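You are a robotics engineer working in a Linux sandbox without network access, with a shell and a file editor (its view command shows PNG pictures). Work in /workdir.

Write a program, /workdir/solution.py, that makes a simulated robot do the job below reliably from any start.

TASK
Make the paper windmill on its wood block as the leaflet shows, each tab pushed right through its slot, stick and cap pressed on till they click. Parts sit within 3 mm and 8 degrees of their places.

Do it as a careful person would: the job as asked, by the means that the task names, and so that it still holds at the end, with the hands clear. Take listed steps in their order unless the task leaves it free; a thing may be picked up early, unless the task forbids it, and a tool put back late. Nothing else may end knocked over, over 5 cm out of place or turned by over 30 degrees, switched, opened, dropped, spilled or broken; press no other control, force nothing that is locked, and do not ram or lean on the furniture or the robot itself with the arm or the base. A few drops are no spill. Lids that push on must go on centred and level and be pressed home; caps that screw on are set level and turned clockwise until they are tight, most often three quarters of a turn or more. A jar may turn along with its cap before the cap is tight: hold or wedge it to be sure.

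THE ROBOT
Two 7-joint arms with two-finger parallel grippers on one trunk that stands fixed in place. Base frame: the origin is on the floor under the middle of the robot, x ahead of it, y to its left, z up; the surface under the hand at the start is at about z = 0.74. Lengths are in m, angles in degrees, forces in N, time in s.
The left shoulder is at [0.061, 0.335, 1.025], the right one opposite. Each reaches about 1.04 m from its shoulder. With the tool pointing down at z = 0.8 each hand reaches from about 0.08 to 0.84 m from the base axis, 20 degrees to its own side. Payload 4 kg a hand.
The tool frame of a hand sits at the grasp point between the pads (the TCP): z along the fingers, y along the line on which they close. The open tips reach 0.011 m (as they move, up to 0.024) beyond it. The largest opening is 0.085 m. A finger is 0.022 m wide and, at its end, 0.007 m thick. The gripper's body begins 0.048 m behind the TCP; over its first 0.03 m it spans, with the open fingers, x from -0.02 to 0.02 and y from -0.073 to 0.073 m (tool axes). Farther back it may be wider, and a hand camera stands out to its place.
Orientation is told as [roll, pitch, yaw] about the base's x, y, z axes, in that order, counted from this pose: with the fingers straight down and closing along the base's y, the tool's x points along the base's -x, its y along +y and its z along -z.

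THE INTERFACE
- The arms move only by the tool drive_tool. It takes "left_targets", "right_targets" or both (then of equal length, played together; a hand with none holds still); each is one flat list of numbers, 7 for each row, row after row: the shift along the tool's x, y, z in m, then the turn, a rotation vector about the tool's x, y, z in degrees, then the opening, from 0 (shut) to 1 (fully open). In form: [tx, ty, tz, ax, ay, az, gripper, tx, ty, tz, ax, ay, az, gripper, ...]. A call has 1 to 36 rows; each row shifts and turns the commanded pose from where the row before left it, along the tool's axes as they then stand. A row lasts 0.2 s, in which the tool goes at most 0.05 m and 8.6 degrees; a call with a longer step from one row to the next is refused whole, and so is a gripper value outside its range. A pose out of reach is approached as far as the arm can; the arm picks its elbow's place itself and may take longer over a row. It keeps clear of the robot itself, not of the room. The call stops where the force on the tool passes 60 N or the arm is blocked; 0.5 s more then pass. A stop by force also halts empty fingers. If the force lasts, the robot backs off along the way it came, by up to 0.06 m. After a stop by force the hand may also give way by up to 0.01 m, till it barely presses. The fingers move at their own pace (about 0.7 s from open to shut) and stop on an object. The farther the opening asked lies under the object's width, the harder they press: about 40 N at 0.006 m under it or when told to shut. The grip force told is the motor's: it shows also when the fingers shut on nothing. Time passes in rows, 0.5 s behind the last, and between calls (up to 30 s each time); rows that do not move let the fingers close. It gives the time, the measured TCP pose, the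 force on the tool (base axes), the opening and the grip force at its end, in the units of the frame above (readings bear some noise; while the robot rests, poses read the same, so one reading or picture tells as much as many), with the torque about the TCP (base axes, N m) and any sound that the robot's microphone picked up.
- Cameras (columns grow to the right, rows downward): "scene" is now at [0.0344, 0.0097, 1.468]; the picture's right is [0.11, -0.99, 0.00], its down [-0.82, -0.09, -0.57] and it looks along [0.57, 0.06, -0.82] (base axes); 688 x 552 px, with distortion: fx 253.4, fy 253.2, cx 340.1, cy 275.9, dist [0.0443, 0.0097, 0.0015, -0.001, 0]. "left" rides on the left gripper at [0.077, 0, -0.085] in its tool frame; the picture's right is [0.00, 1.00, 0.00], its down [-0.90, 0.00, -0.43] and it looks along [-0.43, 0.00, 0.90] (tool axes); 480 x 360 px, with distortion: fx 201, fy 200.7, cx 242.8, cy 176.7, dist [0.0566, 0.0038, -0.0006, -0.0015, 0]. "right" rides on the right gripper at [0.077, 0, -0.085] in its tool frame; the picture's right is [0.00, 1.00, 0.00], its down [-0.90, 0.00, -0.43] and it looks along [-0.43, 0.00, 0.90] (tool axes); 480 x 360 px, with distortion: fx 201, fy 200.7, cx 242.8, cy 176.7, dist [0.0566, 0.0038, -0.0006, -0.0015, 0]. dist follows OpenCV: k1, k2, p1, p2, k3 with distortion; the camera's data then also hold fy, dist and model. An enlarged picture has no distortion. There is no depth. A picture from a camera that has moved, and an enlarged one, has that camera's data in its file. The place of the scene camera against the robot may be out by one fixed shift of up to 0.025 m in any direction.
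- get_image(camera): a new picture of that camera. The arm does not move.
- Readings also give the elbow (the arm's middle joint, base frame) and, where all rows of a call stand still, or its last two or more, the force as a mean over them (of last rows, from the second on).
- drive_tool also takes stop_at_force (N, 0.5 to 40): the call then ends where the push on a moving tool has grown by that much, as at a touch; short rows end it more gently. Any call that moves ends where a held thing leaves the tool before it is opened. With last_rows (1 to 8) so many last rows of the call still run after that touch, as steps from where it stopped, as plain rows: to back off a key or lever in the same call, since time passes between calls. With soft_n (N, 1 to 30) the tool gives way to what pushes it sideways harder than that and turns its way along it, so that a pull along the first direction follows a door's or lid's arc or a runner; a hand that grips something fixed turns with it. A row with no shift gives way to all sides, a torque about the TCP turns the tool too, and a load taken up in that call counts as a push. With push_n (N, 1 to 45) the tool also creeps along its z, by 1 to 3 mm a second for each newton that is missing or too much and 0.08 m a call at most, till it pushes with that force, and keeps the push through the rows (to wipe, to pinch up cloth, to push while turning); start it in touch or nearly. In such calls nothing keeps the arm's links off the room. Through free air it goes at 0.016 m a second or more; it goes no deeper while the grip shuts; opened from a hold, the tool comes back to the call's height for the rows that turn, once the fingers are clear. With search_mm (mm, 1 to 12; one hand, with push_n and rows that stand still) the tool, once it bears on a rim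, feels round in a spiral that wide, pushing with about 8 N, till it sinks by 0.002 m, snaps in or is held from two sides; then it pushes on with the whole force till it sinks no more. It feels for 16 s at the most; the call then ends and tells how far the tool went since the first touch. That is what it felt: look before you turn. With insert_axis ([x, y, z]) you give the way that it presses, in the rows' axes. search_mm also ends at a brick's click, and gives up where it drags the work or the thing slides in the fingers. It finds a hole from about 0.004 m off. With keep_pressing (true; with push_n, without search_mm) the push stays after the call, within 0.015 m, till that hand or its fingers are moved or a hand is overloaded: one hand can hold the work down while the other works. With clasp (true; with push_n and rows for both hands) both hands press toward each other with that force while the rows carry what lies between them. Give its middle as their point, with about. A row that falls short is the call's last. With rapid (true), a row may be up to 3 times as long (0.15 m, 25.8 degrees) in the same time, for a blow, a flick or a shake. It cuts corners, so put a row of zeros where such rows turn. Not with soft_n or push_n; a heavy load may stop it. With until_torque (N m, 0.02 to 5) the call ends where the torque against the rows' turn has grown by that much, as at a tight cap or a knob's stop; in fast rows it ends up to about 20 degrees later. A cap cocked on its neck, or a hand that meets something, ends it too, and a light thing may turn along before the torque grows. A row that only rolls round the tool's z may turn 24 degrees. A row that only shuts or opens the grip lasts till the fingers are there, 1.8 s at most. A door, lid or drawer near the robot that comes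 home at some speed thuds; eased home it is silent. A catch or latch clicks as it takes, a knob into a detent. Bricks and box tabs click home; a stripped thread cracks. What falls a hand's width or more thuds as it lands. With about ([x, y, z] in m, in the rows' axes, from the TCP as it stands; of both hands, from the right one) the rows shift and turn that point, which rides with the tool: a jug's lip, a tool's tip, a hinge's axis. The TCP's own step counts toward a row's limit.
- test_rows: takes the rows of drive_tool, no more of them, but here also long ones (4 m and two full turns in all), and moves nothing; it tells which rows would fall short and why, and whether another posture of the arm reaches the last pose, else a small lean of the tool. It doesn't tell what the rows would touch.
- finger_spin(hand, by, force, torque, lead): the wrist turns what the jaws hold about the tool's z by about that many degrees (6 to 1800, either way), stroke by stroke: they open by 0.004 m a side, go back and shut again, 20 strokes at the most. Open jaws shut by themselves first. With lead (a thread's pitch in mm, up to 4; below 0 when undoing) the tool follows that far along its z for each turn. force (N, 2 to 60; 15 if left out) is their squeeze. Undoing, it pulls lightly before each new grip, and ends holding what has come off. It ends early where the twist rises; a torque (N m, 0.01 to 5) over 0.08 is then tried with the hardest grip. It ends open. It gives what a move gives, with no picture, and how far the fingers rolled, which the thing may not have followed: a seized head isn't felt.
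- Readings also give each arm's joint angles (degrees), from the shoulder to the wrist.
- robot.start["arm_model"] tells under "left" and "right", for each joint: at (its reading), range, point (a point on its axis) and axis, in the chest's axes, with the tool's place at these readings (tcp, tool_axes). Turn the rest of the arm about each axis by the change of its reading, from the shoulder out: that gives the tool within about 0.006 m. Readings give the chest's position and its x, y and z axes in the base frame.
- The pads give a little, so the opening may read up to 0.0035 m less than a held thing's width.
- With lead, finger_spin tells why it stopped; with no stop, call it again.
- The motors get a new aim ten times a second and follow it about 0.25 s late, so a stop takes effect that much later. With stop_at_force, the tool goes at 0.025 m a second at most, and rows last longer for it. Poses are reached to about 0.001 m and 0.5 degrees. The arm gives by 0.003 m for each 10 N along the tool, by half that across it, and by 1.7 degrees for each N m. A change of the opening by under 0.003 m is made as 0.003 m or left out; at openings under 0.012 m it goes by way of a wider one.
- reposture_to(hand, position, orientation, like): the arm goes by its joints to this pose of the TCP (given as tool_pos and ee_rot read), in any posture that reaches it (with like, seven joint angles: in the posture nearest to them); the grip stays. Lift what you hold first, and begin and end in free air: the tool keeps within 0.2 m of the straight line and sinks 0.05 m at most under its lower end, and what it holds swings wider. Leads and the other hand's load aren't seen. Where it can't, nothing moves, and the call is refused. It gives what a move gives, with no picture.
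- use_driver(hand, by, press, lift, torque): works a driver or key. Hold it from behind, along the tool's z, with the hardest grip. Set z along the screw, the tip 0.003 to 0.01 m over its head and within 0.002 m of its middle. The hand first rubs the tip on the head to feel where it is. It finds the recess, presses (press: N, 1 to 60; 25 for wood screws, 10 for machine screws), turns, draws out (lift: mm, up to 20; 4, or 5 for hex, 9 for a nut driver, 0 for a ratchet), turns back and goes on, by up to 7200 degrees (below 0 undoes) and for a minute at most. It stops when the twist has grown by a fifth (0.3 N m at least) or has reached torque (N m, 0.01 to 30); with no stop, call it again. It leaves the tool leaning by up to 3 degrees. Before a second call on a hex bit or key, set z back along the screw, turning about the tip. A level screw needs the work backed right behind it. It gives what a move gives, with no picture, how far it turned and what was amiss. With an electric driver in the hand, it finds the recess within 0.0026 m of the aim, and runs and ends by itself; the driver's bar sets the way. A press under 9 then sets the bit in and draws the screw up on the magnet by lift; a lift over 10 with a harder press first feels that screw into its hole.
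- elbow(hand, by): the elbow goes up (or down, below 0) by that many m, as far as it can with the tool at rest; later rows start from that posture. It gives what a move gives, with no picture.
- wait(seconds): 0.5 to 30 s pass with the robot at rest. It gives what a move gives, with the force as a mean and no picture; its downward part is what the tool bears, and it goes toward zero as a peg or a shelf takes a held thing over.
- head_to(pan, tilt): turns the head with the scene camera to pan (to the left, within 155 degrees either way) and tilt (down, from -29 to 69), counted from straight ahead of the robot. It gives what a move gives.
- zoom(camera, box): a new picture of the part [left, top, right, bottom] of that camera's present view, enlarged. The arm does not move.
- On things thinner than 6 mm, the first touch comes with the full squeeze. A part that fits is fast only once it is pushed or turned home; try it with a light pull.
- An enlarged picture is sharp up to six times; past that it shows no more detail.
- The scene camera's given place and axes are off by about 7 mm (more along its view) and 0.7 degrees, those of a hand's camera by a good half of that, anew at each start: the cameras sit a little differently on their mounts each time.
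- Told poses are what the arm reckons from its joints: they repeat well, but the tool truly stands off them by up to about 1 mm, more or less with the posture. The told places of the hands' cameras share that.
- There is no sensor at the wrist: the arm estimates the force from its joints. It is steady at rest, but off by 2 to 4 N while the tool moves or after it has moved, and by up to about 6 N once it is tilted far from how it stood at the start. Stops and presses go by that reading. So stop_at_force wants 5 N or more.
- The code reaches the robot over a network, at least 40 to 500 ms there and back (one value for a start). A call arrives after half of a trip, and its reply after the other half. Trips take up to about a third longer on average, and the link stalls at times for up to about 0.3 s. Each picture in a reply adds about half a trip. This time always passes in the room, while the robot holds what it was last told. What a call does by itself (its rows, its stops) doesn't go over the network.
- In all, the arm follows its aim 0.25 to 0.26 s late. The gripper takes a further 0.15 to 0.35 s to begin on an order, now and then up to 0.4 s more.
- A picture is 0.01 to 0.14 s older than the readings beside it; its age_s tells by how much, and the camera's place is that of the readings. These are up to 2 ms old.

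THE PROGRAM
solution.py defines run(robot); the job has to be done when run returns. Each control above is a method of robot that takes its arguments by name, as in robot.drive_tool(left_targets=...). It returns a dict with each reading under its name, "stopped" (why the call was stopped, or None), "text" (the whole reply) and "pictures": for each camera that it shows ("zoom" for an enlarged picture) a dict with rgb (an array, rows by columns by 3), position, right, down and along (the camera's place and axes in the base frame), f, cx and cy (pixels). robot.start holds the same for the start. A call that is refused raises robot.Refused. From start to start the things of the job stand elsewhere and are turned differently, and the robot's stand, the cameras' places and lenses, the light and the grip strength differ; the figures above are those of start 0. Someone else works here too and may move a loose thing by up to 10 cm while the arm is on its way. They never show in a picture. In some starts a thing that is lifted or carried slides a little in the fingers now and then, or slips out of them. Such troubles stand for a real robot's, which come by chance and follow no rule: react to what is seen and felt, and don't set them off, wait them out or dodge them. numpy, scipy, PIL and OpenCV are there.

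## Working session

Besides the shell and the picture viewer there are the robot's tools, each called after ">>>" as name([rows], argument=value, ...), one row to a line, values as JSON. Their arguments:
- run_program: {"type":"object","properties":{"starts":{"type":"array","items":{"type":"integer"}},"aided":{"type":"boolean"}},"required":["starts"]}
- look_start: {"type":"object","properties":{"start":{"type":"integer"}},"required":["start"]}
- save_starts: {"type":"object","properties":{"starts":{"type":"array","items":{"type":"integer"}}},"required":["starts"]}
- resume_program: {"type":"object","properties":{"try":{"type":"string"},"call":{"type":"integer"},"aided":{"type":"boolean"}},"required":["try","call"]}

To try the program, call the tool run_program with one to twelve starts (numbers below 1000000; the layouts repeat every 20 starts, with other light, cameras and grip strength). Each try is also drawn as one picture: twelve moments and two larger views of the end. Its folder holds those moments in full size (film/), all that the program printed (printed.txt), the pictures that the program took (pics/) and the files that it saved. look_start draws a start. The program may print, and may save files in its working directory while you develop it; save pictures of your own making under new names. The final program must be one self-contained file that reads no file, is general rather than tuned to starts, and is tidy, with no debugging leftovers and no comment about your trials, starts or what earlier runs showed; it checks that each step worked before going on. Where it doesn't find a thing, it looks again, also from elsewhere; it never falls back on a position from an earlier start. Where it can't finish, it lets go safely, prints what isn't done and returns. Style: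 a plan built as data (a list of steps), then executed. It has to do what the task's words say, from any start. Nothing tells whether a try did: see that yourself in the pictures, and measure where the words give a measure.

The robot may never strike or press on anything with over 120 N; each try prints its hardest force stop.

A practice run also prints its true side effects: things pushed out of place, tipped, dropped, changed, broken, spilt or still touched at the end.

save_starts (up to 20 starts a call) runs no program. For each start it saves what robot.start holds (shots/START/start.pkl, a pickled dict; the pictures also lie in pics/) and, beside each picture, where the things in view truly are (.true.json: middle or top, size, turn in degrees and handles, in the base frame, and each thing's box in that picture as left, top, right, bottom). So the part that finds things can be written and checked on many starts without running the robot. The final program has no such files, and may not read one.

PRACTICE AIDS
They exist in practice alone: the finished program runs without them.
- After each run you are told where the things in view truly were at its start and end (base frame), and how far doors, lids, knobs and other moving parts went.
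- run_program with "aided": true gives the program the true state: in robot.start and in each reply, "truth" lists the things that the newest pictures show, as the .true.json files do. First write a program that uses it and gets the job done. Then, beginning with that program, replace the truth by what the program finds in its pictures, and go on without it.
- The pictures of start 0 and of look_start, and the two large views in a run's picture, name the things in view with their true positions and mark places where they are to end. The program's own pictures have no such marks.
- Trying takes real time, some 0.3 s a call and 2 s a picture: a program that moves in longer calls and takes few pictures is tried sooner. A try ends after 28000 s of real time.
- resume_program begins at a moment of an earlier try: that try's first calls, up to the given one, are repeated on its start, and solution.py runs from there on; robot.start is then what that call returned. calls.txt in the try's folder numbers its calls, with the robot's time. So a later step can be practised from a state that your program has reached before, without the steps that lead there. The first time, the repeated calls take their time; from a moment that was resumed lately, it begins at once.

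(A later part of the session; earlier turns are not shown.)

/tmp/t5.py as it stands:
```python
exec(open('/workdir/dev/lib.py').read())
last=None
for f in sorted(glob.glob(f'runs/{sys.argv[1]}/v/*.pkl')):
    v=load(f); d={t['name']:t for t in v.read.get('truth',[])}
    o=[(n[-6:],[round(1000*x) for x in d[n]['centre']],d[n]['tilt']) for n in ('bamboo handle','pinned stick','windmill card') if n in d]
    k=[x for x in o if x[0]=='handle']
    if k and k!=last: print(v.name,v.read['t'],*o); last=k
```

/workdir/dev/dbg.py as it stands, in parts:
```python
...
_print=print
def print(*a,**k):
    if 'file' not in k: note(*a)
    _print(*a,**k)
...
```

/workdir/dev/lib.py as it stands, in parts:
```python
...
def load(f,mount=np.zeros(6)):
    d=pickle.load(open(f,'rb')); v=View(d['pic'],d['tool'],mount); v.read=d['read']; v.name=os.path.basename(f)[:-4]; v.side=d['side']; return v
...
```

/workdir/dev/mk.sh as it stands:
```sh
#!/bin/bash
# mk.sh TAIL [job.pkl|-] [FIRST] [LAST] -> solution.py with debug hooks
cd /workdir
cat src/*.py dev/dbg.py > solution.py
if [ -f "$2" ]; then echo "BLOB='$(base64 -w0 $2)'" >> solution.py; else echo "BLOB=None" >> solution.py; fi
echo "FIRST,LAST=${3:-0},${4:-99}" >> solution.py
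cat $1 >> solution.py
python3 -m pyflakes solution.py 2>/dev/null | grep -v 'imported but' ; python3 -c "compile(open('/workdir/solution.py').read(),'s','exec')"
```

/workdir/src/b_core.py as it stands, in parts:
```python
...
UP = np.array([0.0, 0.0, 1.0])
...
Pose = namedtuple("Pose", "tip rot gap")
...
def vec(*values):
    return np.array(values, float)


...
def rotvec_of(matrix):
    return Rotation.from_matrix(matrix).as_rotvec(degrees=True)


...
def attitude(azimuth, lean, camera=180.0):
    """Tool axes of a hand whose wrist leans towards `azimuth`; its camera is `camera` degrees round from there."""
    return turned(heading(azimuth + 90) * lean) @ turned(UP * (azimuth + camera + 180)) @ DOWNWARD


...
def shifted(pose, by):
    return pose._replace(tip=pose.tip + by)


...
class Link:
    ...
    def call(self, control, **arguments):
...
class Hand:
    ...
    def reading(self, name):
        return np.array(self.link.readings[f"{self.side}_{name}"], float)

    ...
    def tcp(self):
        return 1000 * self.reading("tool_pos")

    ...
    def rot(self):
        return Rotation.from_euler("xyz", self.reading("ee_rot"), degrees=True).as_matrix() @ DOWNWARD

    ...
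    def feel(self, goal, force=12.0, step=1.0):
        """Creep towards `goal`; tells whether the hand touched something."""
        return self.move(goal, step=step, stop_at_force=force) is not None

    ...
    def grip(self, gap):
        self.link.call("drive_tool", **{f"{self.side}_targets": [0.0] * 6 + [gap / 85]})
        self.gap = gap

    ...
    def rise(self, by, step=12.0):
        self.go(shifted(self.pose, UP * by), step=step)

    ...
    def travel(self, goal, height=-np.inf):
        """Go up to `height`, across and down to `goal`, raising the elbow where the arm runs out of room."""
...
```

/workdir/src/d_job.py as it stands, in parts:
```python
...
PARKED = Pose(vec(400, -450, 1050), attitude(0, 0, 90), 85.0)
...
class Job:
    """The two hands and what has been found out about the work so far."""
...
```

```bash
cd /workdir; grep -n "s2 \|s19 \|s1 " runs/031_start25/log.txt | cut -c1-200 | tail -32; tail -20 runs/031_start25/notes.txt
```

```text
7:13 s1 25.3 l 7 [ 574.1  324.8 1016.1] [0.2, 14.0, 90.3] w 0.0851 F [-0.6, -0.7, -0.7] J [-25  34 -31  72   3  78  88] E [ 268  433 1376] 
8:15 s1 30.9 l 16 [ 572.4 -249.   844.3] [0.2, 30.1, 89.8] w 0.0591 F [0.0, -0.3, 0.6] J [ 30  65 -28  48   2  50  51] E [ 392  145 1206] 
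9:17 s1 35.3 l 16 [589.9 230.4 809.7] [-0.3, 30.2, 179.5] w 0.0591 F [-0.7, 0.1, 0.2] J [ 24  37  13 118  -1  -4 -14] E [ 295  231 1359] 
10:19 s1 37.4 l 2 [604.1 230.2 797.4] [0.2, 30.1, -179.9] w 0.0305 F [0.1, -0.5, -0.9] J [ 22  40  12 116  -1  -4 -14] E [ 311  233 1348] 
11:20 s1 38.5 l 2 [603.7 231.2 799. ] [0.2, 30.1, -179.9] w 0.0305 F [-0.9, -0.2, -1.1] J [ 22  39  12 116  -1  -4 -14] E [ 310  234 1349] 
12:21 s1 40.3 l 5 [604.9 230.4 788.6] [-0.2, 29.7, 179.6] w 0.0305 F [0.0, 1.1, -0.2] J [ 22  41  11 115  -1  -4 -14] E [ 318  231 1342] 
13:22 s1 41.6 l 1 [604.9 230.3 788.8] [-0.2, 29.7, 179.6] w 0.0179 F [0.1, 0.9, 0.0] J [ 22  41  11 115  -1  -4 -14] E [ 318  231 1342] 
14:23 s1 43.2 l 4 [605.6 230.7 808.7] [-0.2, 29.7, 179.6] w 0.0179 F [-0.5, -0.7, -1.5] J [ 22  38  12 115  -1  -1 -14] E [ 304  236 1355] 
15:24 s1 47.1 l 14 [ 609.9 -264.5  838.2] [0.0, 29.9, 89.8] w 0.0179 F [-0.1, -0.6, 0.3] J [ 33  72 -28  30   4  60  52] E [ 400  119 1154] 
16:26 s1 48.8 l 2 [ 574.8 -265.5  824.5] [0.0, 29.9, 89.4] w 0.0179 F [0.5, -0.9, 1.0] J [ 32  68 -28  43   4  51  50] E [ 394  129 1182] 
17:27 s1 51.5 l 10 [ 575.3 -265.9  817.9] [-0.1, 29.9, 88.8] w 0.0179 F [-0.6, -0.3, 4.1] J [ 32  69 -28  43   4  51  51] E [ 396  128 1177] 
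18:28 s1 52.5 l 1 [ 575.3 -265.8  817.9] [-0.1, 29.9, 88.8] w 0.0179 F [-0.6, -0.4, 4.3] J [ 32  69 -28  43   4  51  51] E [ 396  128 1177] 
19:29 s1 53.9 l 1 [ 575.5 -266.1  817. ] [0.0, 29.9, 88.8] w 0.028 F [-0.5, 0.8, 2.8] J [ 32  69 -28  43   4  51  51] E [ 396  127 1177] 
20:30 s1 55.0 l 1 [ 575.3 -266.6  828.8] [-0.1, 29.9, 88.8] w 0.028 F [-1.4, 0.2, -0.3] J [ 32  68 -28  42   4  52  51] E [ 394  128 1182] 
21:31 s2 56.5 l 1 [ 575.2 -266.7  828.9] [-0.1, 29.9, 88.8] w 0.0 F [-1.1, 0.2, -0.2] J [ 32  68 -28  42   4  52  51] E [ 394  128 1182] 
22:32 s2 57.6 l 2 [ 574.8 -271.   828.6] [-0.1, 29.9, 88.8] w 0.0 F [-0.4, -0.4, 1.0] J [ 33  69 -28  41   4  53  50] E [ 393  124 1179] 
23:33 s2 60.0 l 8 [ 575.6 -271.9  820.5] [-0.1, 30.0, 88.8] w 0.0 F [-2.6, 1.8, 6.8] J [ 33  70 -28  41   4  52  51] E [ 395  123 1174] 
24:34 s2 61.8 l 5 [ 575.7 -272.1  820.1] [-0.5, 29.9, 88.7] w 0.0 F [-3.7, 4.6, 13.8] J [ 33  70 -28  42   4  52  51] E [ 394  122 1175] 
25:35 s2 63.7 l 6 [ 575.5 -272.3  819.7] [-0.8, 30.2, 88.6] w 0.0 F [-5.4, 6.4, 21.8] J [ 32  69 -28  42   4  51  51] E [ 394  124 1176] 
26:36 s2 65.7 l 6 [ 575.9 -272.   818.8] [0.3, 30.2, 88.9] w 0.0 F [-8.6, 8.6, 30.5] J [ 32  70 -28  40   3  53  51] E [ 396  123 1170]  heard: snap
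27:37 s2 66.8 l 2 [ 572.7 -270.9  822.3] [0.4, 29.1, 89.1] w 0.0 F [-0.8, -0.3, 1.3] J [ 33  70 -28  40   4  54  50] E [ 392  120 1175] 
289:361 s19 728.2 l 1 [ 571.9 -169.3  895.9] [0.1, 37.0, 100.2] w 0.0 F [0.6, 0.4, 1.8] J [ 25  48 -15  75 -27  34  66] E [ 346  201 1306] 
290:362 s19 729.4 l 2 [ 573.6 -166.7  872.4] [0.1, 37.0, 100.2] w 0.0 F [-0.2, 0.9, 0.2] J [ 24  50 -16  76 -27  32  68] E [ 356  202 1294] 
291:363 s19 730.5 l 2 [ 572.3 -168.7  871.4] [0.1, 37.0, 99.7] w 0.0 F [0.7, 1.6, 1.3] J [ 24  51 -16  76 -27  32  68] E [ 357  201 1293] 
292:364 s19 732.9 l 8 [ 573.8 -168.6  864. ] [-0.8, 37.4, 99.6] w 0.0 F [-1.2, 0.2, 8.6] J [ 24  51 -17  77 -27  30  69] E [ 360  202 1290] 
293:365 s19 734.6 l 5 [ 573.9 -168.2  862.9] [-0.1, 37.4, 100.1] w 0.0 F [0.3, 1.6, 12.9] J [ 24  51 -17  76 -27  30  69] E [ 362  202 1289]  heard: snap
294:366 s19 735.9 l 2 [ 571.4 -166.9  882.4] [0.7, 36.2, 100.2] w 0.0 F [0.1, 1.1, 1.4] J [ 25  50 -16  75 -26  34  66] E [ 351  200 1299] 
#331 take [ 0.3  -0.57 -0.48] 16.8
#334 held [-0.21 -1.83  0.  ] 252.13
#337 entered 0.46 [ 0.25  0.34 -4.54] [-1.4  0.3  1.6]
#338 down False [ 0.52 -0.03  1.54] [0.3 0.  2.3] 5
#341 on pin [(array([ 0.97, -0.22,  0.  ]), np.float64(255.48000000000002))]
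#341 == saved s17 t 692.5
#351 take [ 0.16 -0.17 -0.13] 16.0
#354 held [0.29 1.55 0.  ] 171.45
#356 entered 0.78 [-0.08 -0.07 -4.22] [ 0.8 -0.2  2. ]
#357 down False [0.12 0.03 2.08] [-0.2  1.   1.9] 5
#360 on pin [(array([0.7 , 0.09, 0.  ]), np.float64(189.08))]
#360 == saved s18 t 726.4
#364 press 5 [ 1.14 -0.95  0.26] [-1.2  0.2  8.6] 5
#365 press 7 [ 1.08 -0.58 -0.84] [ 0.3  1.6 12.9] 6
#366 == saved s19 t 735.9
#368 wheel [ 0.28  0.08 -0.11] 0.67
#368 angles [79.  76.5 77.5 80. ]
#368 on pin [(array([1.22, 0.96, 0.  ]), np.float64(168.36))]
#370 == saved s20 t 744.4
#370 FINISHED
```

```bash
cd /workdir; for s in 25 31 29; do echo == $s; python3 /tmp/t5.py 031_start$s | cut -c1-200| head -14; done; for s in 31 29 24 26 27; do echo == $s; grep " s2 \| s19 " runs/031_start$s/log.txt | sed 's/J \[.*\] E \[[^]]*\]//' | cut -c1-160; done; ls runs/031_start25 runs/031_start25/film
```

```text
== 25
002_s0 3.3 ('handle', [575, -348, 791], 0) (' stick', [577, 230, 781], 0) ('l card', [575, 65, 776], 0)
107_s7 195.7 ('handle', [575, -349, 791], 0) (' stick', [576, -237, 809], 0) ('l card', [577, -176, 805], 2)
127_s8 241.3 ('handle', [575, -348, 791], 0) (' stick', [575, -237, 809], 1) ('l card', [575, -176, 806], 2)
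137_s8 263.2 ('handle', [575, -349, 791], 0) (' stick', [575, -237, 809], 0) ('l card', [575, -176, 805], 1)
157_s9 307.9 ('handle', [575, -348, 791], 1) (' stick', [574, -237, 809], 1) ('l card', [573, -174, 806], 2)
166_s9 327.9 ('handle', [575, -349, 791], 0) (' stick', [575, -237, 809], 0) ('l card', [574, -176, 805], 2)
191_s10 383.3 ('handle', [575, -348, 791], 0) (' stick', [575, -237, 809], 0) ('l card', [575, -175, 806], 1)
201_s10 406.6 ('handle', [575, -349, 791], 0) (' stick', [576, -238, 809], 0) ('l card', [575, -175, 806], 0)
220_s11 450.0 ('handle', [575, -348, 791], 0) (' stick', [575, -237, 809], 0) ('l card', [575, -175, 806], 1)
247_s12 505.6 ('handle', [575, -349, 791], 0) (' stick', [576, -238, 809], 0) ('l card', [575, -175, 806], 0)
256_s13 519.7 ('handle', [575, -348, 791], 0) (' stick', [575, -237, 809], 0) ('l card', [575, -175, 806], 1)
266_s13 541.3 ('handle', [575, -349, 791], 0) (' stick', [576, -238, 809], 0) ('l card', [575, -175, 806], 0)
275_s14 555.4 ('handle', [575, -348, 791], 0) (' stick', [575, -237, 809], 0) ('l card', [575, -175, 806], 1)
284_s14 576.8 ('handle', [575, -349, 791], 0) (' stick', [576, -238, 809], 0) ('l card', [575, -175, 806], 0)
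== 31
002_s0 3.4 ('handle', [575, -248, 791], 0) (' stick', [577, 330, 781], 0) ('l card', [575, 165, 776], 0)
154_s8 348.5 ('handle', [575, -247, 791], 0) (' stick', [575, -136, 809], 0) ('l card', [576, -74, 805], 1)
157_s9 353.7 ('handle', [575, -247, 791], 1) (' stick', [575, -136, 809], 1) ('l card', [574, -73, 806], 0)
163_s9 371.3 ('handle', [575, -248, 791], 0) (' stick', [574, -137, 809], 0) ('l card', [574, -74, 805], 1)
166_s9 376.3 ('handle', [575, -248, 791], 1) (' stick', [575, -137, 809], 1) ('l card', [576, -75, 805], 1)
184_s9 422.0 ('handle', [575, -248, 791], 0) (' stick', [575, -137, 809], 0) ('l card', [576, -76, 805], 1)
190_s9 433.6 ('handle', [575, -248, 791], 1) (' stick', [576, -137, 809], 1) ('l card', [576, -76, 805], 1)
193_s10 438.5 ('handle', [575, -248, 791], 0) (' stick', [575, -137, 809], 0) ('l card', [574, -75, 805], 1)
233_s11 540.6 ('handle', [575, -248, 791], 1) (' stick', [575, -137, 809], 1) ('l card', [576, -75, 805], 1)
239_s11 552.4 ('handle', [575, -248, 791], 0) (' stick', [576, -137, 809], 1) ('l card', [576, -75, 805], 0)
251_s12 579.7 ('handle', [575, -248, 791], 1) (' stick', [575, -137, 809], 1) ('l card', [576, -75, 805], 0)
260_s13 596.2 ('handle', [575, -248, 791], 0) (' stick', [575, -137, 809], 0) ('l card', [574, -74, 805], 1)
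276_s13 632.4 ('handle', [575, -248, 791], 1) (' stick', [576, -137, 809], 1) ('l card', [576, -75, 805], 0)
279_s14 637.3 ('handle', [575, -248, 791], 0) (' stick', [575, -136, 809], 0) ('l card', [575, -74, 806], 1)
== 29
002_s0 3.3 ('handle', [475, -398, 791], 0) (' stick', [477, 180, 781], 0) ('l card', [475, 15, 776], 0)
058_s4 96.5 ('handle', [474, -398, 795], 1) (' stick', [476, -286, 811], 1) ('l card', [475, 15, 776], 0)
098_s7 159.2 ('handle', [474, -399, 795], 1) (' stick', [476, -288, 811], 1) ('l card', [477, -226, 806], 2)
104_s7 173.1 ('handle', [474, -400, 795], 1) (' stick', [476, -289, 811], 1) ('l card', [477, -227, 806], 2)
107_s7 176.7 ('handle', [474, -401, 795], 2) (' stick', [476, -289, 810], 1) ('l card', [478, -228, 805], 2)
128_s8 219.1 ('handle', [474, -400, 795], 2) (' stick', [475, -288, 811], 1) ('l card', [476, -226, 806], 3)
134_s8 233.8 ('handle', [474, -399, 795], 1) (' stick', [475, -287, 811], 1) ('l card', [474, -225, 806], 3)
138_s8 238.4 ('handle', [475, -401, 795], 2) (' stick', [475, -290, 810], 1) ('l card', [475, -229, 805], 3)
156_s8 276.8 ('handle', [475, -403, 795], 2) (' stick', [475, -292, 811], 2) ('l card', [475, -230, 806], 3)
160_s9 281.5 ('handle', [475, -400, 794], 1) (' stick', [474, -289, 810], 1) ('l card', [473, -226, 806], 3)
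166_s9 296.7 ('handle', [475, -399, 794], 1) (' stick', [475, -288, 810], 1) ('l card', [474, -226, 806], 3)
169_s9 300.3 ('handle', [475, -401, 794], 1) (' stick', [475, -290, 810], 1) ('l card', [475, -229, 805], 2)
186_s9 337.9 ('handle', [475, -403, 794], 1) (' stick', [475, -292, 810], 1) ('l card', [476, -229, 805], 3)
190_s10 342.6 ('handle', [475, -401, 794], 1) (' stick', [474, -289, 810], 1) ('l card', [474, -227, 806], 4)
== 31
30 s2 62.1 l 1 [ 574.7 -171.3  829.8] [-0.1, 15.1, 89.3] w 0.0 F [-0.4, 0.6, 0.1]  
31 s2 63.5 l 2 [ 575.7 -179.9  828.1] [-0.1, 15.1, 89.3] w 0.0 F [1.7, 1.7, 1.6]  
32 s2 66.0 l 8 [ 575.8 -180.3  819.9] [-0.4, 15.2, 89.3] w 0.0 F [-2.1, 1.4, 5.8]  
33 s2 68.0 l 5 [ 576.3 -180.5  819.4] [-0.3, 14.9, 89.4] w 0.0 F [0.0, 1.3, 12.6]  
34 s2 70.2 l 6 [ 575.9 -180.6  818.4] [-0.4, 15.0, 89.5] w 0.0 F [-2.2, 5.0, 19.5]   heard: snap
35 s2 71.6 l 2 [ 573.2 -178.4  833.4] [0.6, 14.9, 89.3] w 0.0 F [0.7, 1.3, 0.6]  
349 s19 790.1 l 1 [573.3 -67.2 897.4] [0.1, 37.1, 99.7] w 0.0 F [1.5, 0.9, 0.3]  
350 s19 791.4 l 2 [572.9 -68.5 871.7] [0.1, 37.1, 100.2] w 0.0 F [1.0, 1.4, 2.7]  
351 s19 794.0 l 8 [574.5 -68.5 863.7] [-0.2, 37.0, 100.0] w 0.0 F [0.5, 0.7, 8.1]  
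352 s19 796.0 l 5 [574.7 -69.1 862.2] [-0.5, 37.3, 99.5] w 0.0 F [1.3, 1.4, 17.2]   heard: snap
353 s19 797.4 l 2 [571.5 -67.  883.8] [0.4, 36.4, 100.4] w 0.0 F [1.0, 1.7, 1.4]  
== 29
31 s2 53.1 l 1 [ 474.9 -318.5  829.1] [0.0, 20.0, 90.2] w 0.0 F [-1.7, 1.2, -0.1]  
32 s2 54.0 l 2 [ 476.  -327.9  827.6] [0.1, 20.0, 90.2] w 0.0 F [-1.2, 1.9, -0.2]  
33 s2 56.0 l 7 [ 476.7 -329.4  821.1] [-0.1, 20.3, 90.1] w 0.0 F [-2.0, 1.7, 6.6]  
34 s2 57.8 l 6 [ 476.7 -329.2  820.6] [-0.6, 20.5, 90.0] w 0.0 F [-2.1, 0.4, 12.9]  
35 s2 59.5 l 6 [ 476.6 -329.1  819.6] [-0.2, 20.0, 90.4] w 0.0 F [-2.6, 0.9, 20.2]   heard: snap
36 s2 60.5 l 2 [ 474.3 -323.9  829.8] [0.5, 18.9, 90.5] w 0.0 F [-1.1, -0.1, 0.6]  
== 24
32 s2 50.2 l 1 [ 425.6 -218.1  827.9] [0.1, 15.1, 89.8] w 0.0 F [-1.5, -1.4, 0.8]  
33 s2 51.2 l 2 [ 423.5 -228.7  828. ] [0.1, 15.1, 89.8] w 0.0 F [1.7, -0.4, 0.4]  
34 s2 53.4 l 8 [ 424.9 -229.1  820.1] [-0.1, 15.3, 89.8] w 0.0 F [-0.7, -0.7, 6.5]  
35 s2 54.9 l 5 [ 425.3 -229.6  819.6] [0.0, 15.3, 89.9] w 0.0 F [-1.4, -0.3, 15.7]  
36 s2 56.7 l 6 [ 425.  -229.4  818.4] [-0.1, 15.1, 89.9] w 0.0 F [-1.8, 2.2, 23.4]   heard: snap
37 s2 57.6 l 2 [ 422.3 -224.9  832.8] [0.5, 14.5, 90.1] w 0.0 F [-0.8, -1.1, 0.6]  
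373 s19 688.2 l 1 [ 422.5 -118.   896.8] [0.1, 37.2, 100.0] w 0.0 F [1.6, -1.2, -1.8]  
374 s19 689.4 l 2 [ 422.4 -118.2  871.7] [-0.3, 37.1, 99.8] w 0.0 F [1.0, -1.9, 0.0]  
375 s19 691.5 l 8 [ 423.5 -119.2  863.7] [-0.1, 37.4, 99.9] w 0.0 F [0.2, -0.8, 8.9]  
376 s19 693.1 l 5 [ 423.9 -118.6  862.3] [-0.4, 37.1, 99.7] w 0.0 F [-1.4, -0.8, 16.1]   heard: snap
377 s19 694.1 l 2 [ 420.1 -116.   884.4] [0.3, 36.5, 100.1] w 0.0 F [-0.6, -2.2, 0.0]  
== 26
31 s2 55.1 l 1 [ 525.1 -314.6  828.1] [0.1, 30.2, 90.2] w 0.0 F [2.6, -1.8, 0.6]  
32 s2 56.1 l 2 [ 526.  -323.1  827.5] [0.3, 30.0, 90.7] w 0.0 F [3.8, -2.1, 0.3]  
33 s2 58.1 l 7 [ 526.7 -323.5  820. ] [0.0, 30.4, 90.1] w 0.0 F [3.0, -2.5, 5.3]  
34 s2 59.8 l 5 [ 527.1 -323.7  819.5] [-0.2, 30.6, 90.0] w 0.0 F [2.4, -0.2, 11.7]  
35 s2 61.6 l 6 [ 527.3 -323.6  818.5] [0.1, 30.2, 90.4] w 0.0 F [1.4, 1.7, 18.1]   heard: snap
36 s2 62.6 l 2 [ 524.  -320.8  831.7] [0.6, 29.1, 90.2] w 0.0 F [3.3, -2.7, 0.1]  
364 s19 671.9 l 1 [ 525.1 -217.1  896.6] [0.3, 37.2, 100.3] w 0.0 F [1.4, -3.3, -0.3]  
365 s19 672.9 l 2 [ 526.7 -218.4  871.3] [0.0, 36.8, 100.1] w 0.0 F [2.5, -0.7, -0.6]  
366 s19 675.1 l 8 [ 526.4 -219.5  863.7] [-0.4, 37.2, 99.9] w 0.0 F [1.9, -0.9, 4.7]  
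367 s19 676.7 l 5 [ 526.9 -220.   862.2] [-0.6, 37.6, 99.4] w 0.0 F [1.5, -1.0, 11.0]   heard: snap
368 s19 677.8 l 2 [ 524.5 -216.4  883. ] [1.0, 36.2, 100.4] w 0.0 F [2.9, -2.6, -0.9]  
== 27
33 s2 58.0 l 1 [ 425.6 -220.3  827.4] [0.0, 15.4, 89.8] w 0.0 F [0.8, 1.1, 2.2]  
34 s2 59.1 l 2 [ 424.5 -228.4  828.3] [0.0, 15.4, 89.8] w 0.0 F [0.1, 1.7, -0.1]  
35 s2 61.5 l 8 [ 425.  -229.4  819.9] [-0.2, 15.5, 89.8] w 0.0 F [-0.5, 1.5, 8.8]  
36 s2 63.2 l 5 [ 425.1 -229.4  819.5] [-0.1, 15.6, 89.8] w 0.0 F [-0.8, 1.8, 15.8]  
37 s2 65.2 l 6 [ 424.8 -229.2  818.6] [-0.3, 15.8, 89.8] w 0.0 F [-2.5, 3.8, 24.0]   heard: snap
38 s2 66.5 l 2 [ 422.6 -225.9  831.8] [0.7, 14.7, 90.0] w 0.0 F [-0.7, -0.3, 0.5]  
340 s19 686.4 l 1 [ 422.9 -120.   896.5] [-0.2, 37.3, 99.9] w 0.0 F [0.4, -0.2, 2.3]  
341 s19 687.5 l 2 [ 422.2 -117.2  871.8] [0.4, 36.7, 100.3] w 0.0 F [-0.7, -0.8, 2.8]  
342 s19 689.9 l 8 [ 421.7 -118.9  863.5] [-0.6, 37.1, 99.6] w 0.0 F [-0.8, 1.0, 8.0]  
343 s19 691.6 l 5 [ 422.6 -118.9  862.4] [-0.7, 37.7, 99.5] w 0.0 F [-3.4, 2.4, 17.6]   heard: snap
344 s19 692.8 l 2 [ 420.4 -116.2  883.2] [1.1, 36.3, 100.5] w 0.0 F [-1.6, 0.1, 1.0]  
runs/031_start25:
calls.txt
film
film.png
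job_s0.pkl
job_s1.pkl
job_s10.pkl
job_s11.pkl
job_s12.pkl
job_s13.pkl
job_s14.pkl
job_s15.pkl
job_s16.pkl
job_s17.pkl
job_s18.pkl
job_s19.pkl
job_s2.pkl
job_s20.pkl
job_s3.pkl
job_s4.pkl
job_s5.pkl
job_s6.pkl
job_s7.pkl
job_s8.pkl
job_s9.pkl
log.txt
notes.txt
pics
printed.txt
solution.py
v

runs/031_start25/film:
00_0s.png
01_31s.png
02_66s.png
03_93s.png
04_135s.png
05_171s.png
06_241s.png
07_302s.png
08_418s.png
09_523s.png
10_682s.png
11_745s.png
```

```bash
cd /workdir; python3 /tmp/t5.py 031_start25 | tail -5| cut -c1-200; python3 /tmp/t5.py 031_start31 | tail -5| cut -c1-200; python3 - <<'E'
import json
d=json.load(open('/workdir/shots/5/pics/000_scene.true.json'))
print(json.dumps(d)[:5000])
E
ls runs/031_start25/v | tr '\n' ' '
```

```text
284_s14 576.8 ('handle', [575, -349, 791], 0) (' stick', [576, -238, 809], 0) ('l card', [575, -175, 806], 0)
293_s15 590.8 ('handle', [575, -348, 791], 0) (' stick', [575, -237, 809], 0) ('l card', [575, -175, 806], 1)
341_s17 692.5 ('handle', [575, -349, 791], 0) (' stick', [575, -238, 809], 0) ('l card', [574, -176, 806], 1)
360_s18 726.4 ('handle', [575, -348, 791], 0) (' stick', [575, -237, 809], 0) ('l card', [574, -175, 806], 1)
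368_s20 737.2 ('handle', [575, -348, 795], 1) (' stick', [575, -236, 811], 1) ('l card', [574, -175, 806], 2)
276_s13 632.4 ('handle', [575, -248, 791], 1) (' stick', [576, -137, 809], 1) ('l card', [576, -75, 805], 0)
279_s14 637.3 ('handle', [575, -248, 791], 0) (' stick', [575, -136, 809], 0) ('l card', [575, -74, 806], 1)
298_s15 678.4 ('handle', [575, -248, 791], 1) (' stick', [574, -137, 809], 1) ('l card', [574, -75, 806], 1)
304_s15 693.3 ('handle', [575, -248, 791], 0) (' stick', [574, -137, 809], 0) ('l card', [574, -75, 806], 1)
355_s20 799.0 ('handle', [575, -248, 795], 1) (' stick', [575, -136, 811], 1) ('l card', [574, -74, 806], 1)
{"time_s": 0.0, "things": [{"name": "hub bead", "centre": [0.543, 0.384, 0.748], "size": [0.018, 0.018, 0.012], "yaw": -178.0, "tilt": 90, "foot_top_z": [0.737, 0.76], "box": [212, 276, 218, 282]}, {"name": "hub bead", "centre": [0.64, 0.303, 0.757], "size": [0.018, 0.018, 0.012], "yaw": 37.0, "tilt": 0, "foot_top_z": [0.751, 0.763], "box": [247, 249, 254, 256]}, {"name": "windmill card", "centre": [0.575, 0.065, 0.776], "size": [0.279, 0.279, 0.001], "yaw": -45.0, "tilt": 0, "foot_top_z": [0.775, 0.776], "box": [288, 241, 364, 299]}, {"name": "pinned stick", "centre": [0.577, 0.23, 0.781], "size": [0.149, 0.018, 0.037], "yaw": 0.0, "tilt": 0, "foot_top_z": [0.763, 0.8], "box": [262, 249, 277, 290]}, {"name": "pin cap", "centre": [0.71, 0.324, 0.76], "size": [0.016, 0.016, 0.018], "yaw": 125.0, "tilt": 0, "foot_top_z": [0.751, 0.769], "box": [245, 231, 251, 238]}, {"name": "windmill card fourth tip", "centre": [0.521, -0.021, 0.776], "handles": [[0.496, -0.029, 0.776]], "moves": "turns", "axis": [-0.71, 0.71, 0.0], "pivot": [0.541, -0.014, 0.776], "now": -0.0, "shut_open": [149.0, 0.0], "box": [349, 273, 366, 295]}, {"name": "windmill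 card third vane", "centre": [0.503, 0.079, 0.776], "moves": "turns", "axis": [0.71, 0.71, 0.0], "pivot": [0.509, 0.062, 0.776], "now": -0.0, "shut_open": [80.0, 0.0], "box": [306, 277, 340, 299]}, {"name": "windmill card third tip", "centre": [0.489, 0.119, 0.776], "handles": [[0.481, 0.144, 0.776]], "moves": "turns", "axis": [0.71, 0.71, 0.0], "pivot": [0.496, 0.099, 0.776], "now": -0.0, "shut_open": [149.0, 0.0], "box": [293, 284, 321, 299]}, {"name": "windmill card fourth vane", "centre": [0.561, -0.007, 0.776], "moves": "turns", "axis": [-0.71, 0.71, 0.0], "pivot": [0.578, 0.0, 0.776], "now": -0.0, "shut_open": [80.0, 0.0], "box": [340, 260, 365, 285]}, {"name": "windmill card second vane", "centre": [0.589, 0.137, 0.776], "moves": "turns", "axis": [0.71, -0.71, 0.0], "pivot": [0.572, 0.131, 0.776], "now": -0.0, "shut_open": [80.0, 0.0], "box": [292, 252, 318, 277]}, {"name": "paper windmill board", "centre": [0.575, -0.055, 0.765], "size": [0.84, 0.34, 0.051], "yaw": -90.0, "tilt": 0, "foot_top_z": [0.74, 0.791], "box": [206, 228, 547, 339]}, {"name": "windmill card second tip", "centre": [0.629, 0.152, 0.776], "handles": [[0.654, 0.159, 0.776]], "moves": "turns", "axis": [0.71, -0.71, 0.0], "pivot": [0.609, 0.144, 0.776], "now": -0.0, "shut_open": [149.0, 0.0], "box": [293, 244, 310, 263]}, {"name": "windmill card first vane", "centre": [0.647, 0.051, 0.776], "moves": "turns", "axis": [-0.71, -0.71, 0.0], "pivot": [0.64, 0.069, 0.776], "now": -0.0, "shut_open": [80.0, 0.0], "box": [319, 242, 349, 260]}]}
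002_s0.pkl 004_s0.pkl 006_s0.pkl 008_s0.pkl 010_s0.pkl 012_s0.pkl 014_s1.pkl 016_s1.pkl 018_s1.pkl 025_s1.pkl 039_s3.pkl 041_s4.pkl 043_s4.pkl 050_s4.pkl 057_s4.pkl 059_s5.pkl 070_s5.pkl 072_s5.pkl 076_s5.pkl 077_s5.pkl 082_s5.pkl 086_s6.pkl 088_s6.pkl 090_s6.pkl 092_s6.pkl 093_s6.pkl 098_s7.pkl 104_s7.pkl 107_s7.pkl 124_s7.pkl 127_s8.pkl 133_s8.pkl 137_s8.pkl 154_s8.pkl 157_s9.pkl 163_s9.pkl 166_s9.pkl 182_s9.pkl 188_s9.pkl 191_s10.pkl 197_s10.pkl 201_s10.pkl 217_s10.pkl 220_s11.pkl 226_s11.pkl 229_s11.pkl 235_s11.pkl 238_s12.pkl 244_s12.pkl 247_s12.pkl 253_s12.pkl 256_s13.pkl 262_s13.pkl 266_s13.pkl 272_s13.pkl 275_s14.pkl 281_s14.pkl 284_s14.pkl 290_s14.pkl 293_s15.pkl 299_s15.pkl 302_s15.pkl 306_s16.pkl 310_s17.pkl 313_s17.pkl 327_s17.pkl 334_s17.pkl 341_s17.pkl 345_s18.pkl 347_s18.pkl 354_s18.pkl 360_s18.pkl 368_s20.pkl 
```

View /workdir/runs/031_start25/film.png

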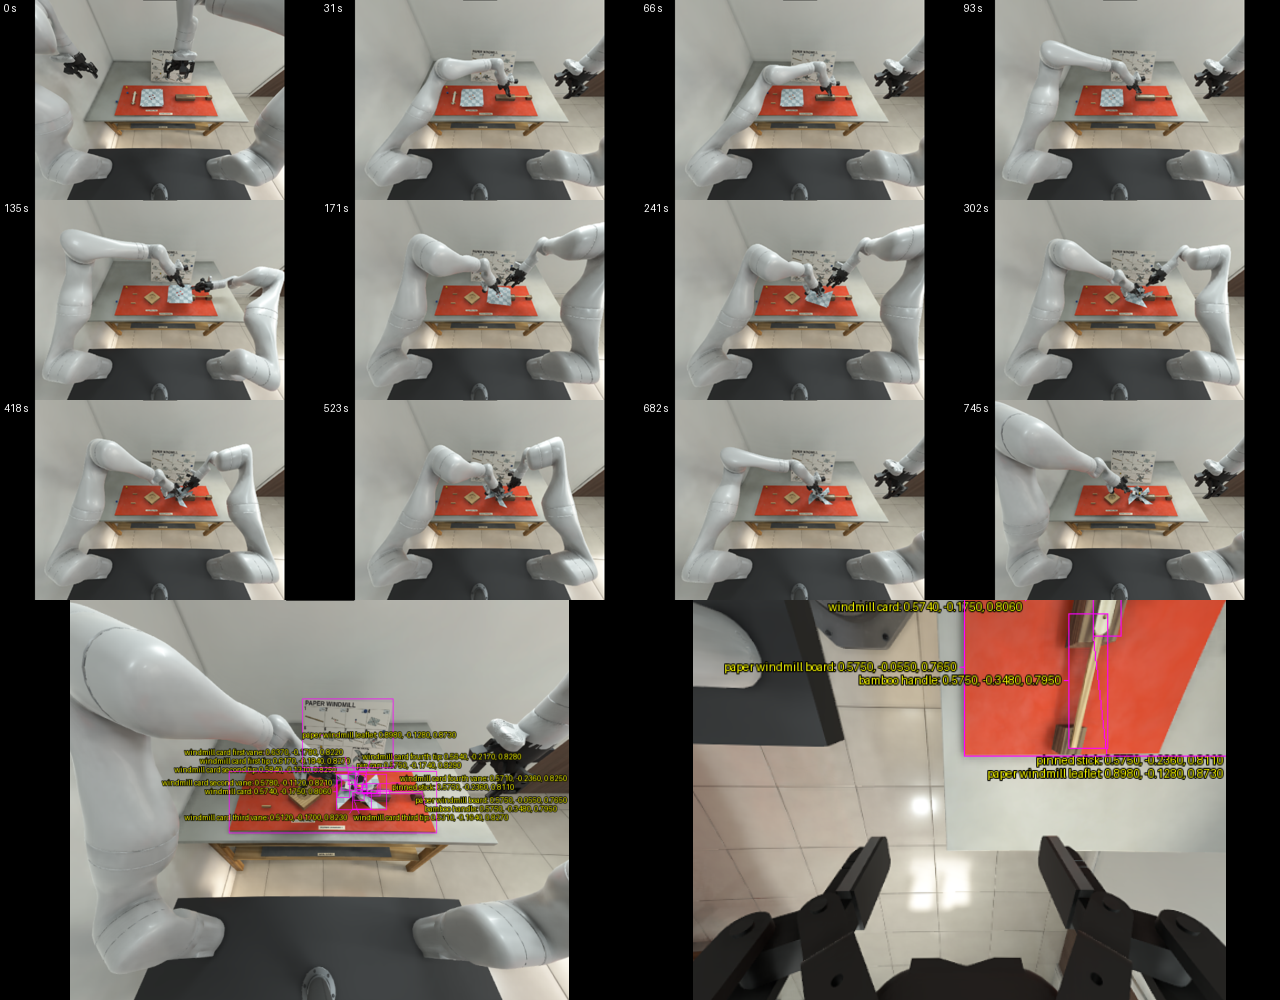

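```bash
cd /workdir; sed -n 28,42p runs/031_start29/calls.txt | cut -c1-400; ls runs | head -40 | tr '\n' ' '; cat dev/x1.py dev/x2.py dev/t1.py
```

```text
28 49.8 s drive_tool
29 50.9 s drive_tool
30 51.7 s drive_tool
31 53.1 s drive_tool
32 54.0 s drive_tool
33 56.0 s drive_tool
34 57.8 s drive_tool
35 59.5 s drive_tool
36 60.5 s drive_tool
37 62.8 s drive_tool
38 62.9 s zoom
39 65.7 s drive_tool
40 67.8 s elbow
41 69.6 s drive_tool
42 69.7 s get_image
002_start1 003_start4 004_start4 005_start13 006_start1 007_start1 008_start1 009_start13 010_start13 011_start13 012_start13 013_start13 014_start13 015_start13 016_start16 016_start4 016_start5 017_start16 017_start4 017_start5 018_start1 018_start13 019_start13 020_start1 020_start4 020_start5 021_start1 021_start4 021_start5 022_start5 023_start5 024_start5 025_start5 026_start5 027_start5 028_start1 028_start13 028_start4 028_start5 029_start13 def run(robot):
    job=load_job(robot,BLOB); job.now=0; h=job.right; h.gap=34.; TAG[0]='x'
    job.hub=level_frame(job.card.origin+vec(1.55,-0.76,0.25),-71.76)
    vane=job.hub; out=vane.axes[:,0]
    h.look(within(vane,30,10,10),50)
    home=jaws(vane,vec(50.5,31.5),0,45,0,22)
    h.go(shifted(home,18*out+UP*30),*[shifted(home,16*out+UP*4)]*2,shifted(home,14*out),step=12)
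    for d in (10,8,6,4,2,0,-1.5,-3,-4.5):
        h.go(*[shifted(home,d*out)]*3,step=2); hinges(job,(d,relative(vane,h.pose.tip).round(1)))
        if d in (6,0): h.look(within(vane,40,15,25),35)
    h.go(shifted(home,6*out+UP*6),shifted(home,15*out+UP*35),step=8); hinges(job,'end')
    for i in range(3): job.link.call('wait',seconds=30); hinges(job,'wait')
def run(robot):
    for i in range(25):
        robot.wait(seconds=30); r=robot.wait(seconds=30); d={t['name']:t for t in robot.get_image(camera='left')['truth']}; o=[]
        for n in ('first','second','third','fourth'):
            a,b=(d.get('windmill card %s %s'%(n,k),{}).get('now') for k in('vane','tip'))
            o.append('%5.1f/%5.1f d%4.1f'%(a,b,0.5-35.9*np.sin(np.radians(a))-50.3*np.sin(np.radians(a+b))) if a and b and a>30 else ' '*17)
        if i%2==0: print(r['t'],' | '.join(o),[l for l in r['text'].splitlines() if l.startswith('heard')])
        if i==14: break
import traceback
_perform=perform
def run(robot):
    job=load_job(robot,BLOB) if BLOB else Job(robot)
    for i in range(FIRST,min(LAST,len(PLAN)-1)+1):
        TAG[0]='s%d'%i
        try: ok=perform(job,PLAN[i])
        except Exception: print(traceback.format_exc()[-700:]); return
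        if not ok: print('NOT DONE',PLAN[i].what); return
        save_job(job,'s%d'%i)
    print('FINISHED')
```

```bash
cd /workdir; cat > dev/x3.py <<'E'
def run(robot):
    job=Job(robot); h=job.left
    job.right.travel(PARKED)
    h.travel(Pose(vec(450,300,800),attitude(100,30),0.0))
    h.grip(0)
    def rows(*shifts,**o):
        r=[]
        for s in shifts: r+=[*(R.T@vec(*s)/1000),0,0,0,0]
        return job.link.call('drive_tool',left_targets=[float(x) for x in r],**o)
    R=h.rot; cmd=h.tcp.copy(); rng=np.random.default_rng(1)
    for i in range(14):
        s=rng.uniform(-8,8,3)*(i%4!=3); rows(s,(0,0,0)); cmd+=s
        _print('air',s.round(1),(h.tcp-cmd).round(2),rotvec_of(h.rot@R.T).round(2))
    h.feel(shifted(h.pose,-UP*70),10,3); h.rise(4); R=h.rot; cmd=h.tcp.copy(); z0=cmd.copy()
    for s in [(0,0,-3)]*5+[None,(0,0,0),(0,0,-8),(0,0,-8),None,(0,0,3),(0,0,3),(0,0,3),(0,0,5),(0,0,10),(0,0,10),(0,0,0)]:
        if s is None: job.link.call('wait',seconds=5)
        else: r=rows(s,(0,0,0),(0,0,0)); cmd+=s
        _print('press',s,(cmd-z0).round(1),(h.tcp-z0).round(2),h.reading('wrist_force'),r['stopped'],r['text'][:0])
    _print(r['text'])
E
dev/mk.sh dev/x3.py - 0 0
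```

```text
(no output)
```

>>> run_program(starts=[1], aided=true)

```text
start 1: the program ran to its end; ended at 62 s after 37 calls; force stops 1, the hardest at 66 N; side effects: none; picture: runs/032_start1/film.png
truly, at the start (base frame, m): hub bead middle [0.514, 0.374, 0.746], turned -136.0 degrees; hub bead middle [0.455, 0.278, 0.757], turned -153.0 degrees; windmill card middle [0.475, 0.065, 0.776], turned -45.0 degrees; pinned stick middle [0.477, 0.23, 0.781], turned 0.0 degrees; pin cap middle [0.605, 0.303, 0.76], turned -122.0 degrees; windmill card fourth tip middle [0.421, -0.021, 0.776], turned to -0.0 degrees (shut 149.0, open 0.0); windmill card fourth vane middle [0.461, -0.007, 0.776], turned to -0.0 degrees (shut 80.0, open 0.0); windmill card third vane middle [0.403, 0.079, 0.776], turned to -0.0 degrees (shut 80.0, open 0.0); windmill card third tip middle [0.389, 0.119, 0.776], turned to -0.0 degrees (shut 149.0, open 0.0); paper windmill board middle [0.475, -0.055, 0.765], turned -90.0 degrees; windmill card first vane middle [0.547, 0.051, 0.776], turned to -0.0 degrees (shut 80.0, open 0.0); windmill card second vane middle [0.489, 0.137, 0.776], turned to -0.0 degrees (shut 80.0, open 0.0); windmill card first tip middle [0.561, 0.011, 0.776], turned to -0.0 degrees (shut 149.0, open 0.0); windmill card second tip middle [0.529, 0.151, 0.776], turned to -0.0 degrees (shut 149.0, open 0.0); bamboo handle middle [0.475, -0.348, 0.791], turned -90.0 degrees
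truly, at the end (base frame, m): hub bead middle [0.514, 0.374, 0.746], turned -136.0 degrees; hub bead middle [0.455, 0.278, 0.757], turned -153.0 degrees; windmill card middle [0.475, 0.065, 0.776], turned -45.0 degrees; pinned stick middle [0.477, 0.23, 0.781], turned 0.0 degrees; pin cap middle [0.605, 0.303, 0.76], turned -122.0 degrees; windmill card second vane middle [0.489, 0.137, 0.776], turned to -0.0 degrees (shut 80.0, open 0.0); windmill card second tip middle [0.529, 0.151, 0.776], turned to -0.0 degrees (shut 149.0, open 0.0); windmill card third tip middle [0.389, 0.119, 0.776], turned to -0.0 degrees (shut 149.0, open 0.0); windmill card third vane middle [0.403, 0.079, 0.776], turned to -0.0 degrees (shut 80.0, open 0.0); windmill card first vane middle [0.547, 0.051, 0.776], turned to -0.0 degrees (shut 80.0, open 0.0); bamboo handle middle [0.475, -0.348, 0.791], turned -90.0 degrees; windmill card fourth vane middle [0.461, -0.007, 0.776], turned to -0.0 degrees (shut 80.0, open 0.0); windmill card first tip middle [0.561, 0.011, 0.776], turned to -0.0 degrees (shut 149.0, open 0.0); windmill card fourth tip middle [0.421, -0.021, 0.776], turned to -0.0 degrees (shut 149.0, open 0.0); paper windmill board middle [0.475, -0.055, 0.765], turned -90.0 degrees
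truly, parts that move: windmill card fourth tip turns from 149 (shut) to 0 (open) degrees: -0 at the start, -0 to -0 on the way, -0 at the end; windmill card fourth vane turns from 80 (shut) to 0 (open) degrees: -0 at the start, -0 to -0 on the way, -0 at the end; windmill card third vane turns from 80 (shut) to 0 (open) degrees: -0 at the start, -0 to -0 on the way, -0 at the end; windmill card third tip turns from 149 (shut) to 0 (open) degrees: -0 at the start, -0 to -0 on the way, -0 at the end; windmill card first vane turns from 80 (shut) to 0 (open) degrees: -0 at the start, -0 to -0 on the way, -0 at the end; windmill card second vane turns from 80 (shut) to 0 (open) degrees: -0 at the start, -0 to -0 on the way, -0 at the end; windmill card first tip turns from 149 (shut) to 0 (open) degrees: -0 at the start, -0 to -0 on the way, -0 at the end; windmill card second tip turns from 149 (shut) to 0 (open) degrees: -0 at the start, -0 to -0 on the way, -0 at the end
; the 
press (0, 0, -3) [ 0.  0. -3.] [ 0.1  0.2 -2.6] [1.7 2.4 1.5] None 
press (0, 0, -3) [ 0.  0. -6.] [ 0.3  0.4 -3.6] [1.6 2.3 6.1] None 
press (0, 0, -3) [ 0.  0. -9.] [ 0.3  0.4 -3.6] [ 0.5  2.2 13.5] None 
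press (0, 0, -3) [  0.   0. -12.] [ 0.3  0.4 -3.7] [-0.5  2.9 20.6] None 
press (0, 0, -3) [  0.   0. -15.] [ 0.2  0.4 -3.7] [-1.4  3.4 27.9] None 
press None [  0.   0. -15.] [ 0.3  0.4 -3.7] [-1.7  3.3 28.1] None 
press (0, 0, 0) [  0.   0. -15.] [ 0.3  0.4 -3.7] [-1.6  3.4 28. ] None 
press (0, 0, -8) [  0.   0. -23.] [ 0.2  0.5 -3.8] [-4.1  4.2 47.3] None 
   call 29 stopped in row 2 (left hand): the force on the tool passed its limit at 66 N (the readings
press (0, 0, -8) [  0.   0. -31.] [ 0.8  1.1 -3.6] [0.9 3.5 5.8] stopped in row 2 (left hand): the force on the tool passed its limit at 66 N (the readings are from after the stop); the commanded pose is now the measured one 
press None [  0.   0. -31.] [ 0.8  1.1 -3.6] [1.  3.6 5.7] stopped in row 2 (left hand): the force on the tool passed its limit at 66 N (the readings are from after the stop); the commanded pose is now the measured one 
press (0, 0, 3) [  0.   0. -28.] [ 0.6  0.8 -1.4] [3.  2.8 0.5] None 
press (0, 0, 3) [  0.   0. -25.] [1.  0.9 1.4] [3.2 2.4 0.4] None 
press (0, 0, 3) [  0.   0. -22.] [1.  1.2 4.5] [ 2.1  1.7 -0.2] None 
press (0, 0, 5) [  0.   0. -17.] [ 0.9  1.  10. ] [ 2.1  2.6 -0.3] None 
press (0, 0, 10) [ 0.  0. -7.] [ 0.8  0.7 19.7] [2.2 2.  0.3] None 
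press (0, 0, 10) [0. 0. 3.] [ 0.4  1.1 29.8] [ 1.5  3.3 -0.3] None 
press (0, 0, 0) [0. 0. 3.] [ 0.2  1.  29.7] [ 1.5  3.2 -0.2] None 
t: 61.8
left_tool_pos: [0.4414, 0.3057, 0.8104]
left_ee_rot: [-0.4, 30.6, 99.6]
left_wrist_force: [1.5, 3.2, -0.2]
left_mean force: [1.45, 3.26, -0.3]
left_torque: [-0.57, 0.06, -0.2]
left_grip_width: 0.0
left_finger_force: 26.1
left_joint angles: [-29.7, 37.3, -12.8, 119.4, -40.5, 36.0, 135.0]
left_elbow: [0.2779, 0.461, 1.3601]
right_tool_pos: [0.3998, -0.4506, 1.061]
right_ee_rot: [0.0, 0.0, -90.1]
right_wrist_force: [2.0, -1.1, 0.8]
right_mean force: [1.93, -1.14, 0.73]
right_torque: [-0.03, 0.23, 0.13]
right_grip_width: 0.0851
right_finger_force: 0.2
right_joint angles: [4.6, 7.5, 28.2, 96.4, -3.6, 77.0, 114.1]
right_elbow: [0.118, -0.331, 1.442]
left joints allow a turn about the tool's z of: [150.0, -340.0]
chest position: [0.0, -0.0002, 1.0248]
chest axes: [[1.0, 0.0, 0.0], [0.0, 1.0, 0.0], [0.0, 0.0, 1.0]]
head pan, tilt: [1.4, 58.2]
stops so far: 1, the hardest at 66 N
```

```bash
cd /workdir; grep air runs/032_start1/printed.txt
```

```text
air [ 0.2  7.2 -5.7] [-0.19  0.49  0.39] [ 0.  -0.  -0.1]
air [ 7.2 -3.  -1.2] [-0.17  0.7  -0.08] [0. 0. 0.]
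air [ 5.2 -1.5  0.8] [-0.51  0.66  0.33] [ 0.  -0.  -0.1]
air [-0.  0.  0.] [-0.41  0.66  0.43] [ 0.  -0.  -0.1]
air [-2.7  4.6 -3.1] [-0.59  0.04  0.68] [0. 0. 0.]
air [-0.7 -5.9 -1.6] [-0.94  1.    0.23] [0. 0. 0.]
air [-4.7 -3.8  4. ] [-0.7   0.9  -0.18] [0. 0. 0.]
air [-0. -0.  0.] [-0.7   0.9  -0.38] [0. 0. 0.]
air [7.4 3.6 0.7] [-0.68 -0.1   0.36] [ 0.  -0.  -0.1]
air [-3.6 -5.4  7.5] [-1.01  0.43 -0.36] [0. 0. 0.]
air [ 0.3 -6.1  2. ] [-0.57  0.48  0.37] [ 0.  -0.  -0.1]
air [0. 0. 0.] [-0.57  0.58  0.27] [0. 0. 0.]
air [-7.4  0.5 -0.7] [-0.21  0.12  0.32] [0. 0. 0.]
air [-7.   2.3  5.6] [-0.8   0.06  0.17] [0. 0. 0.]
```

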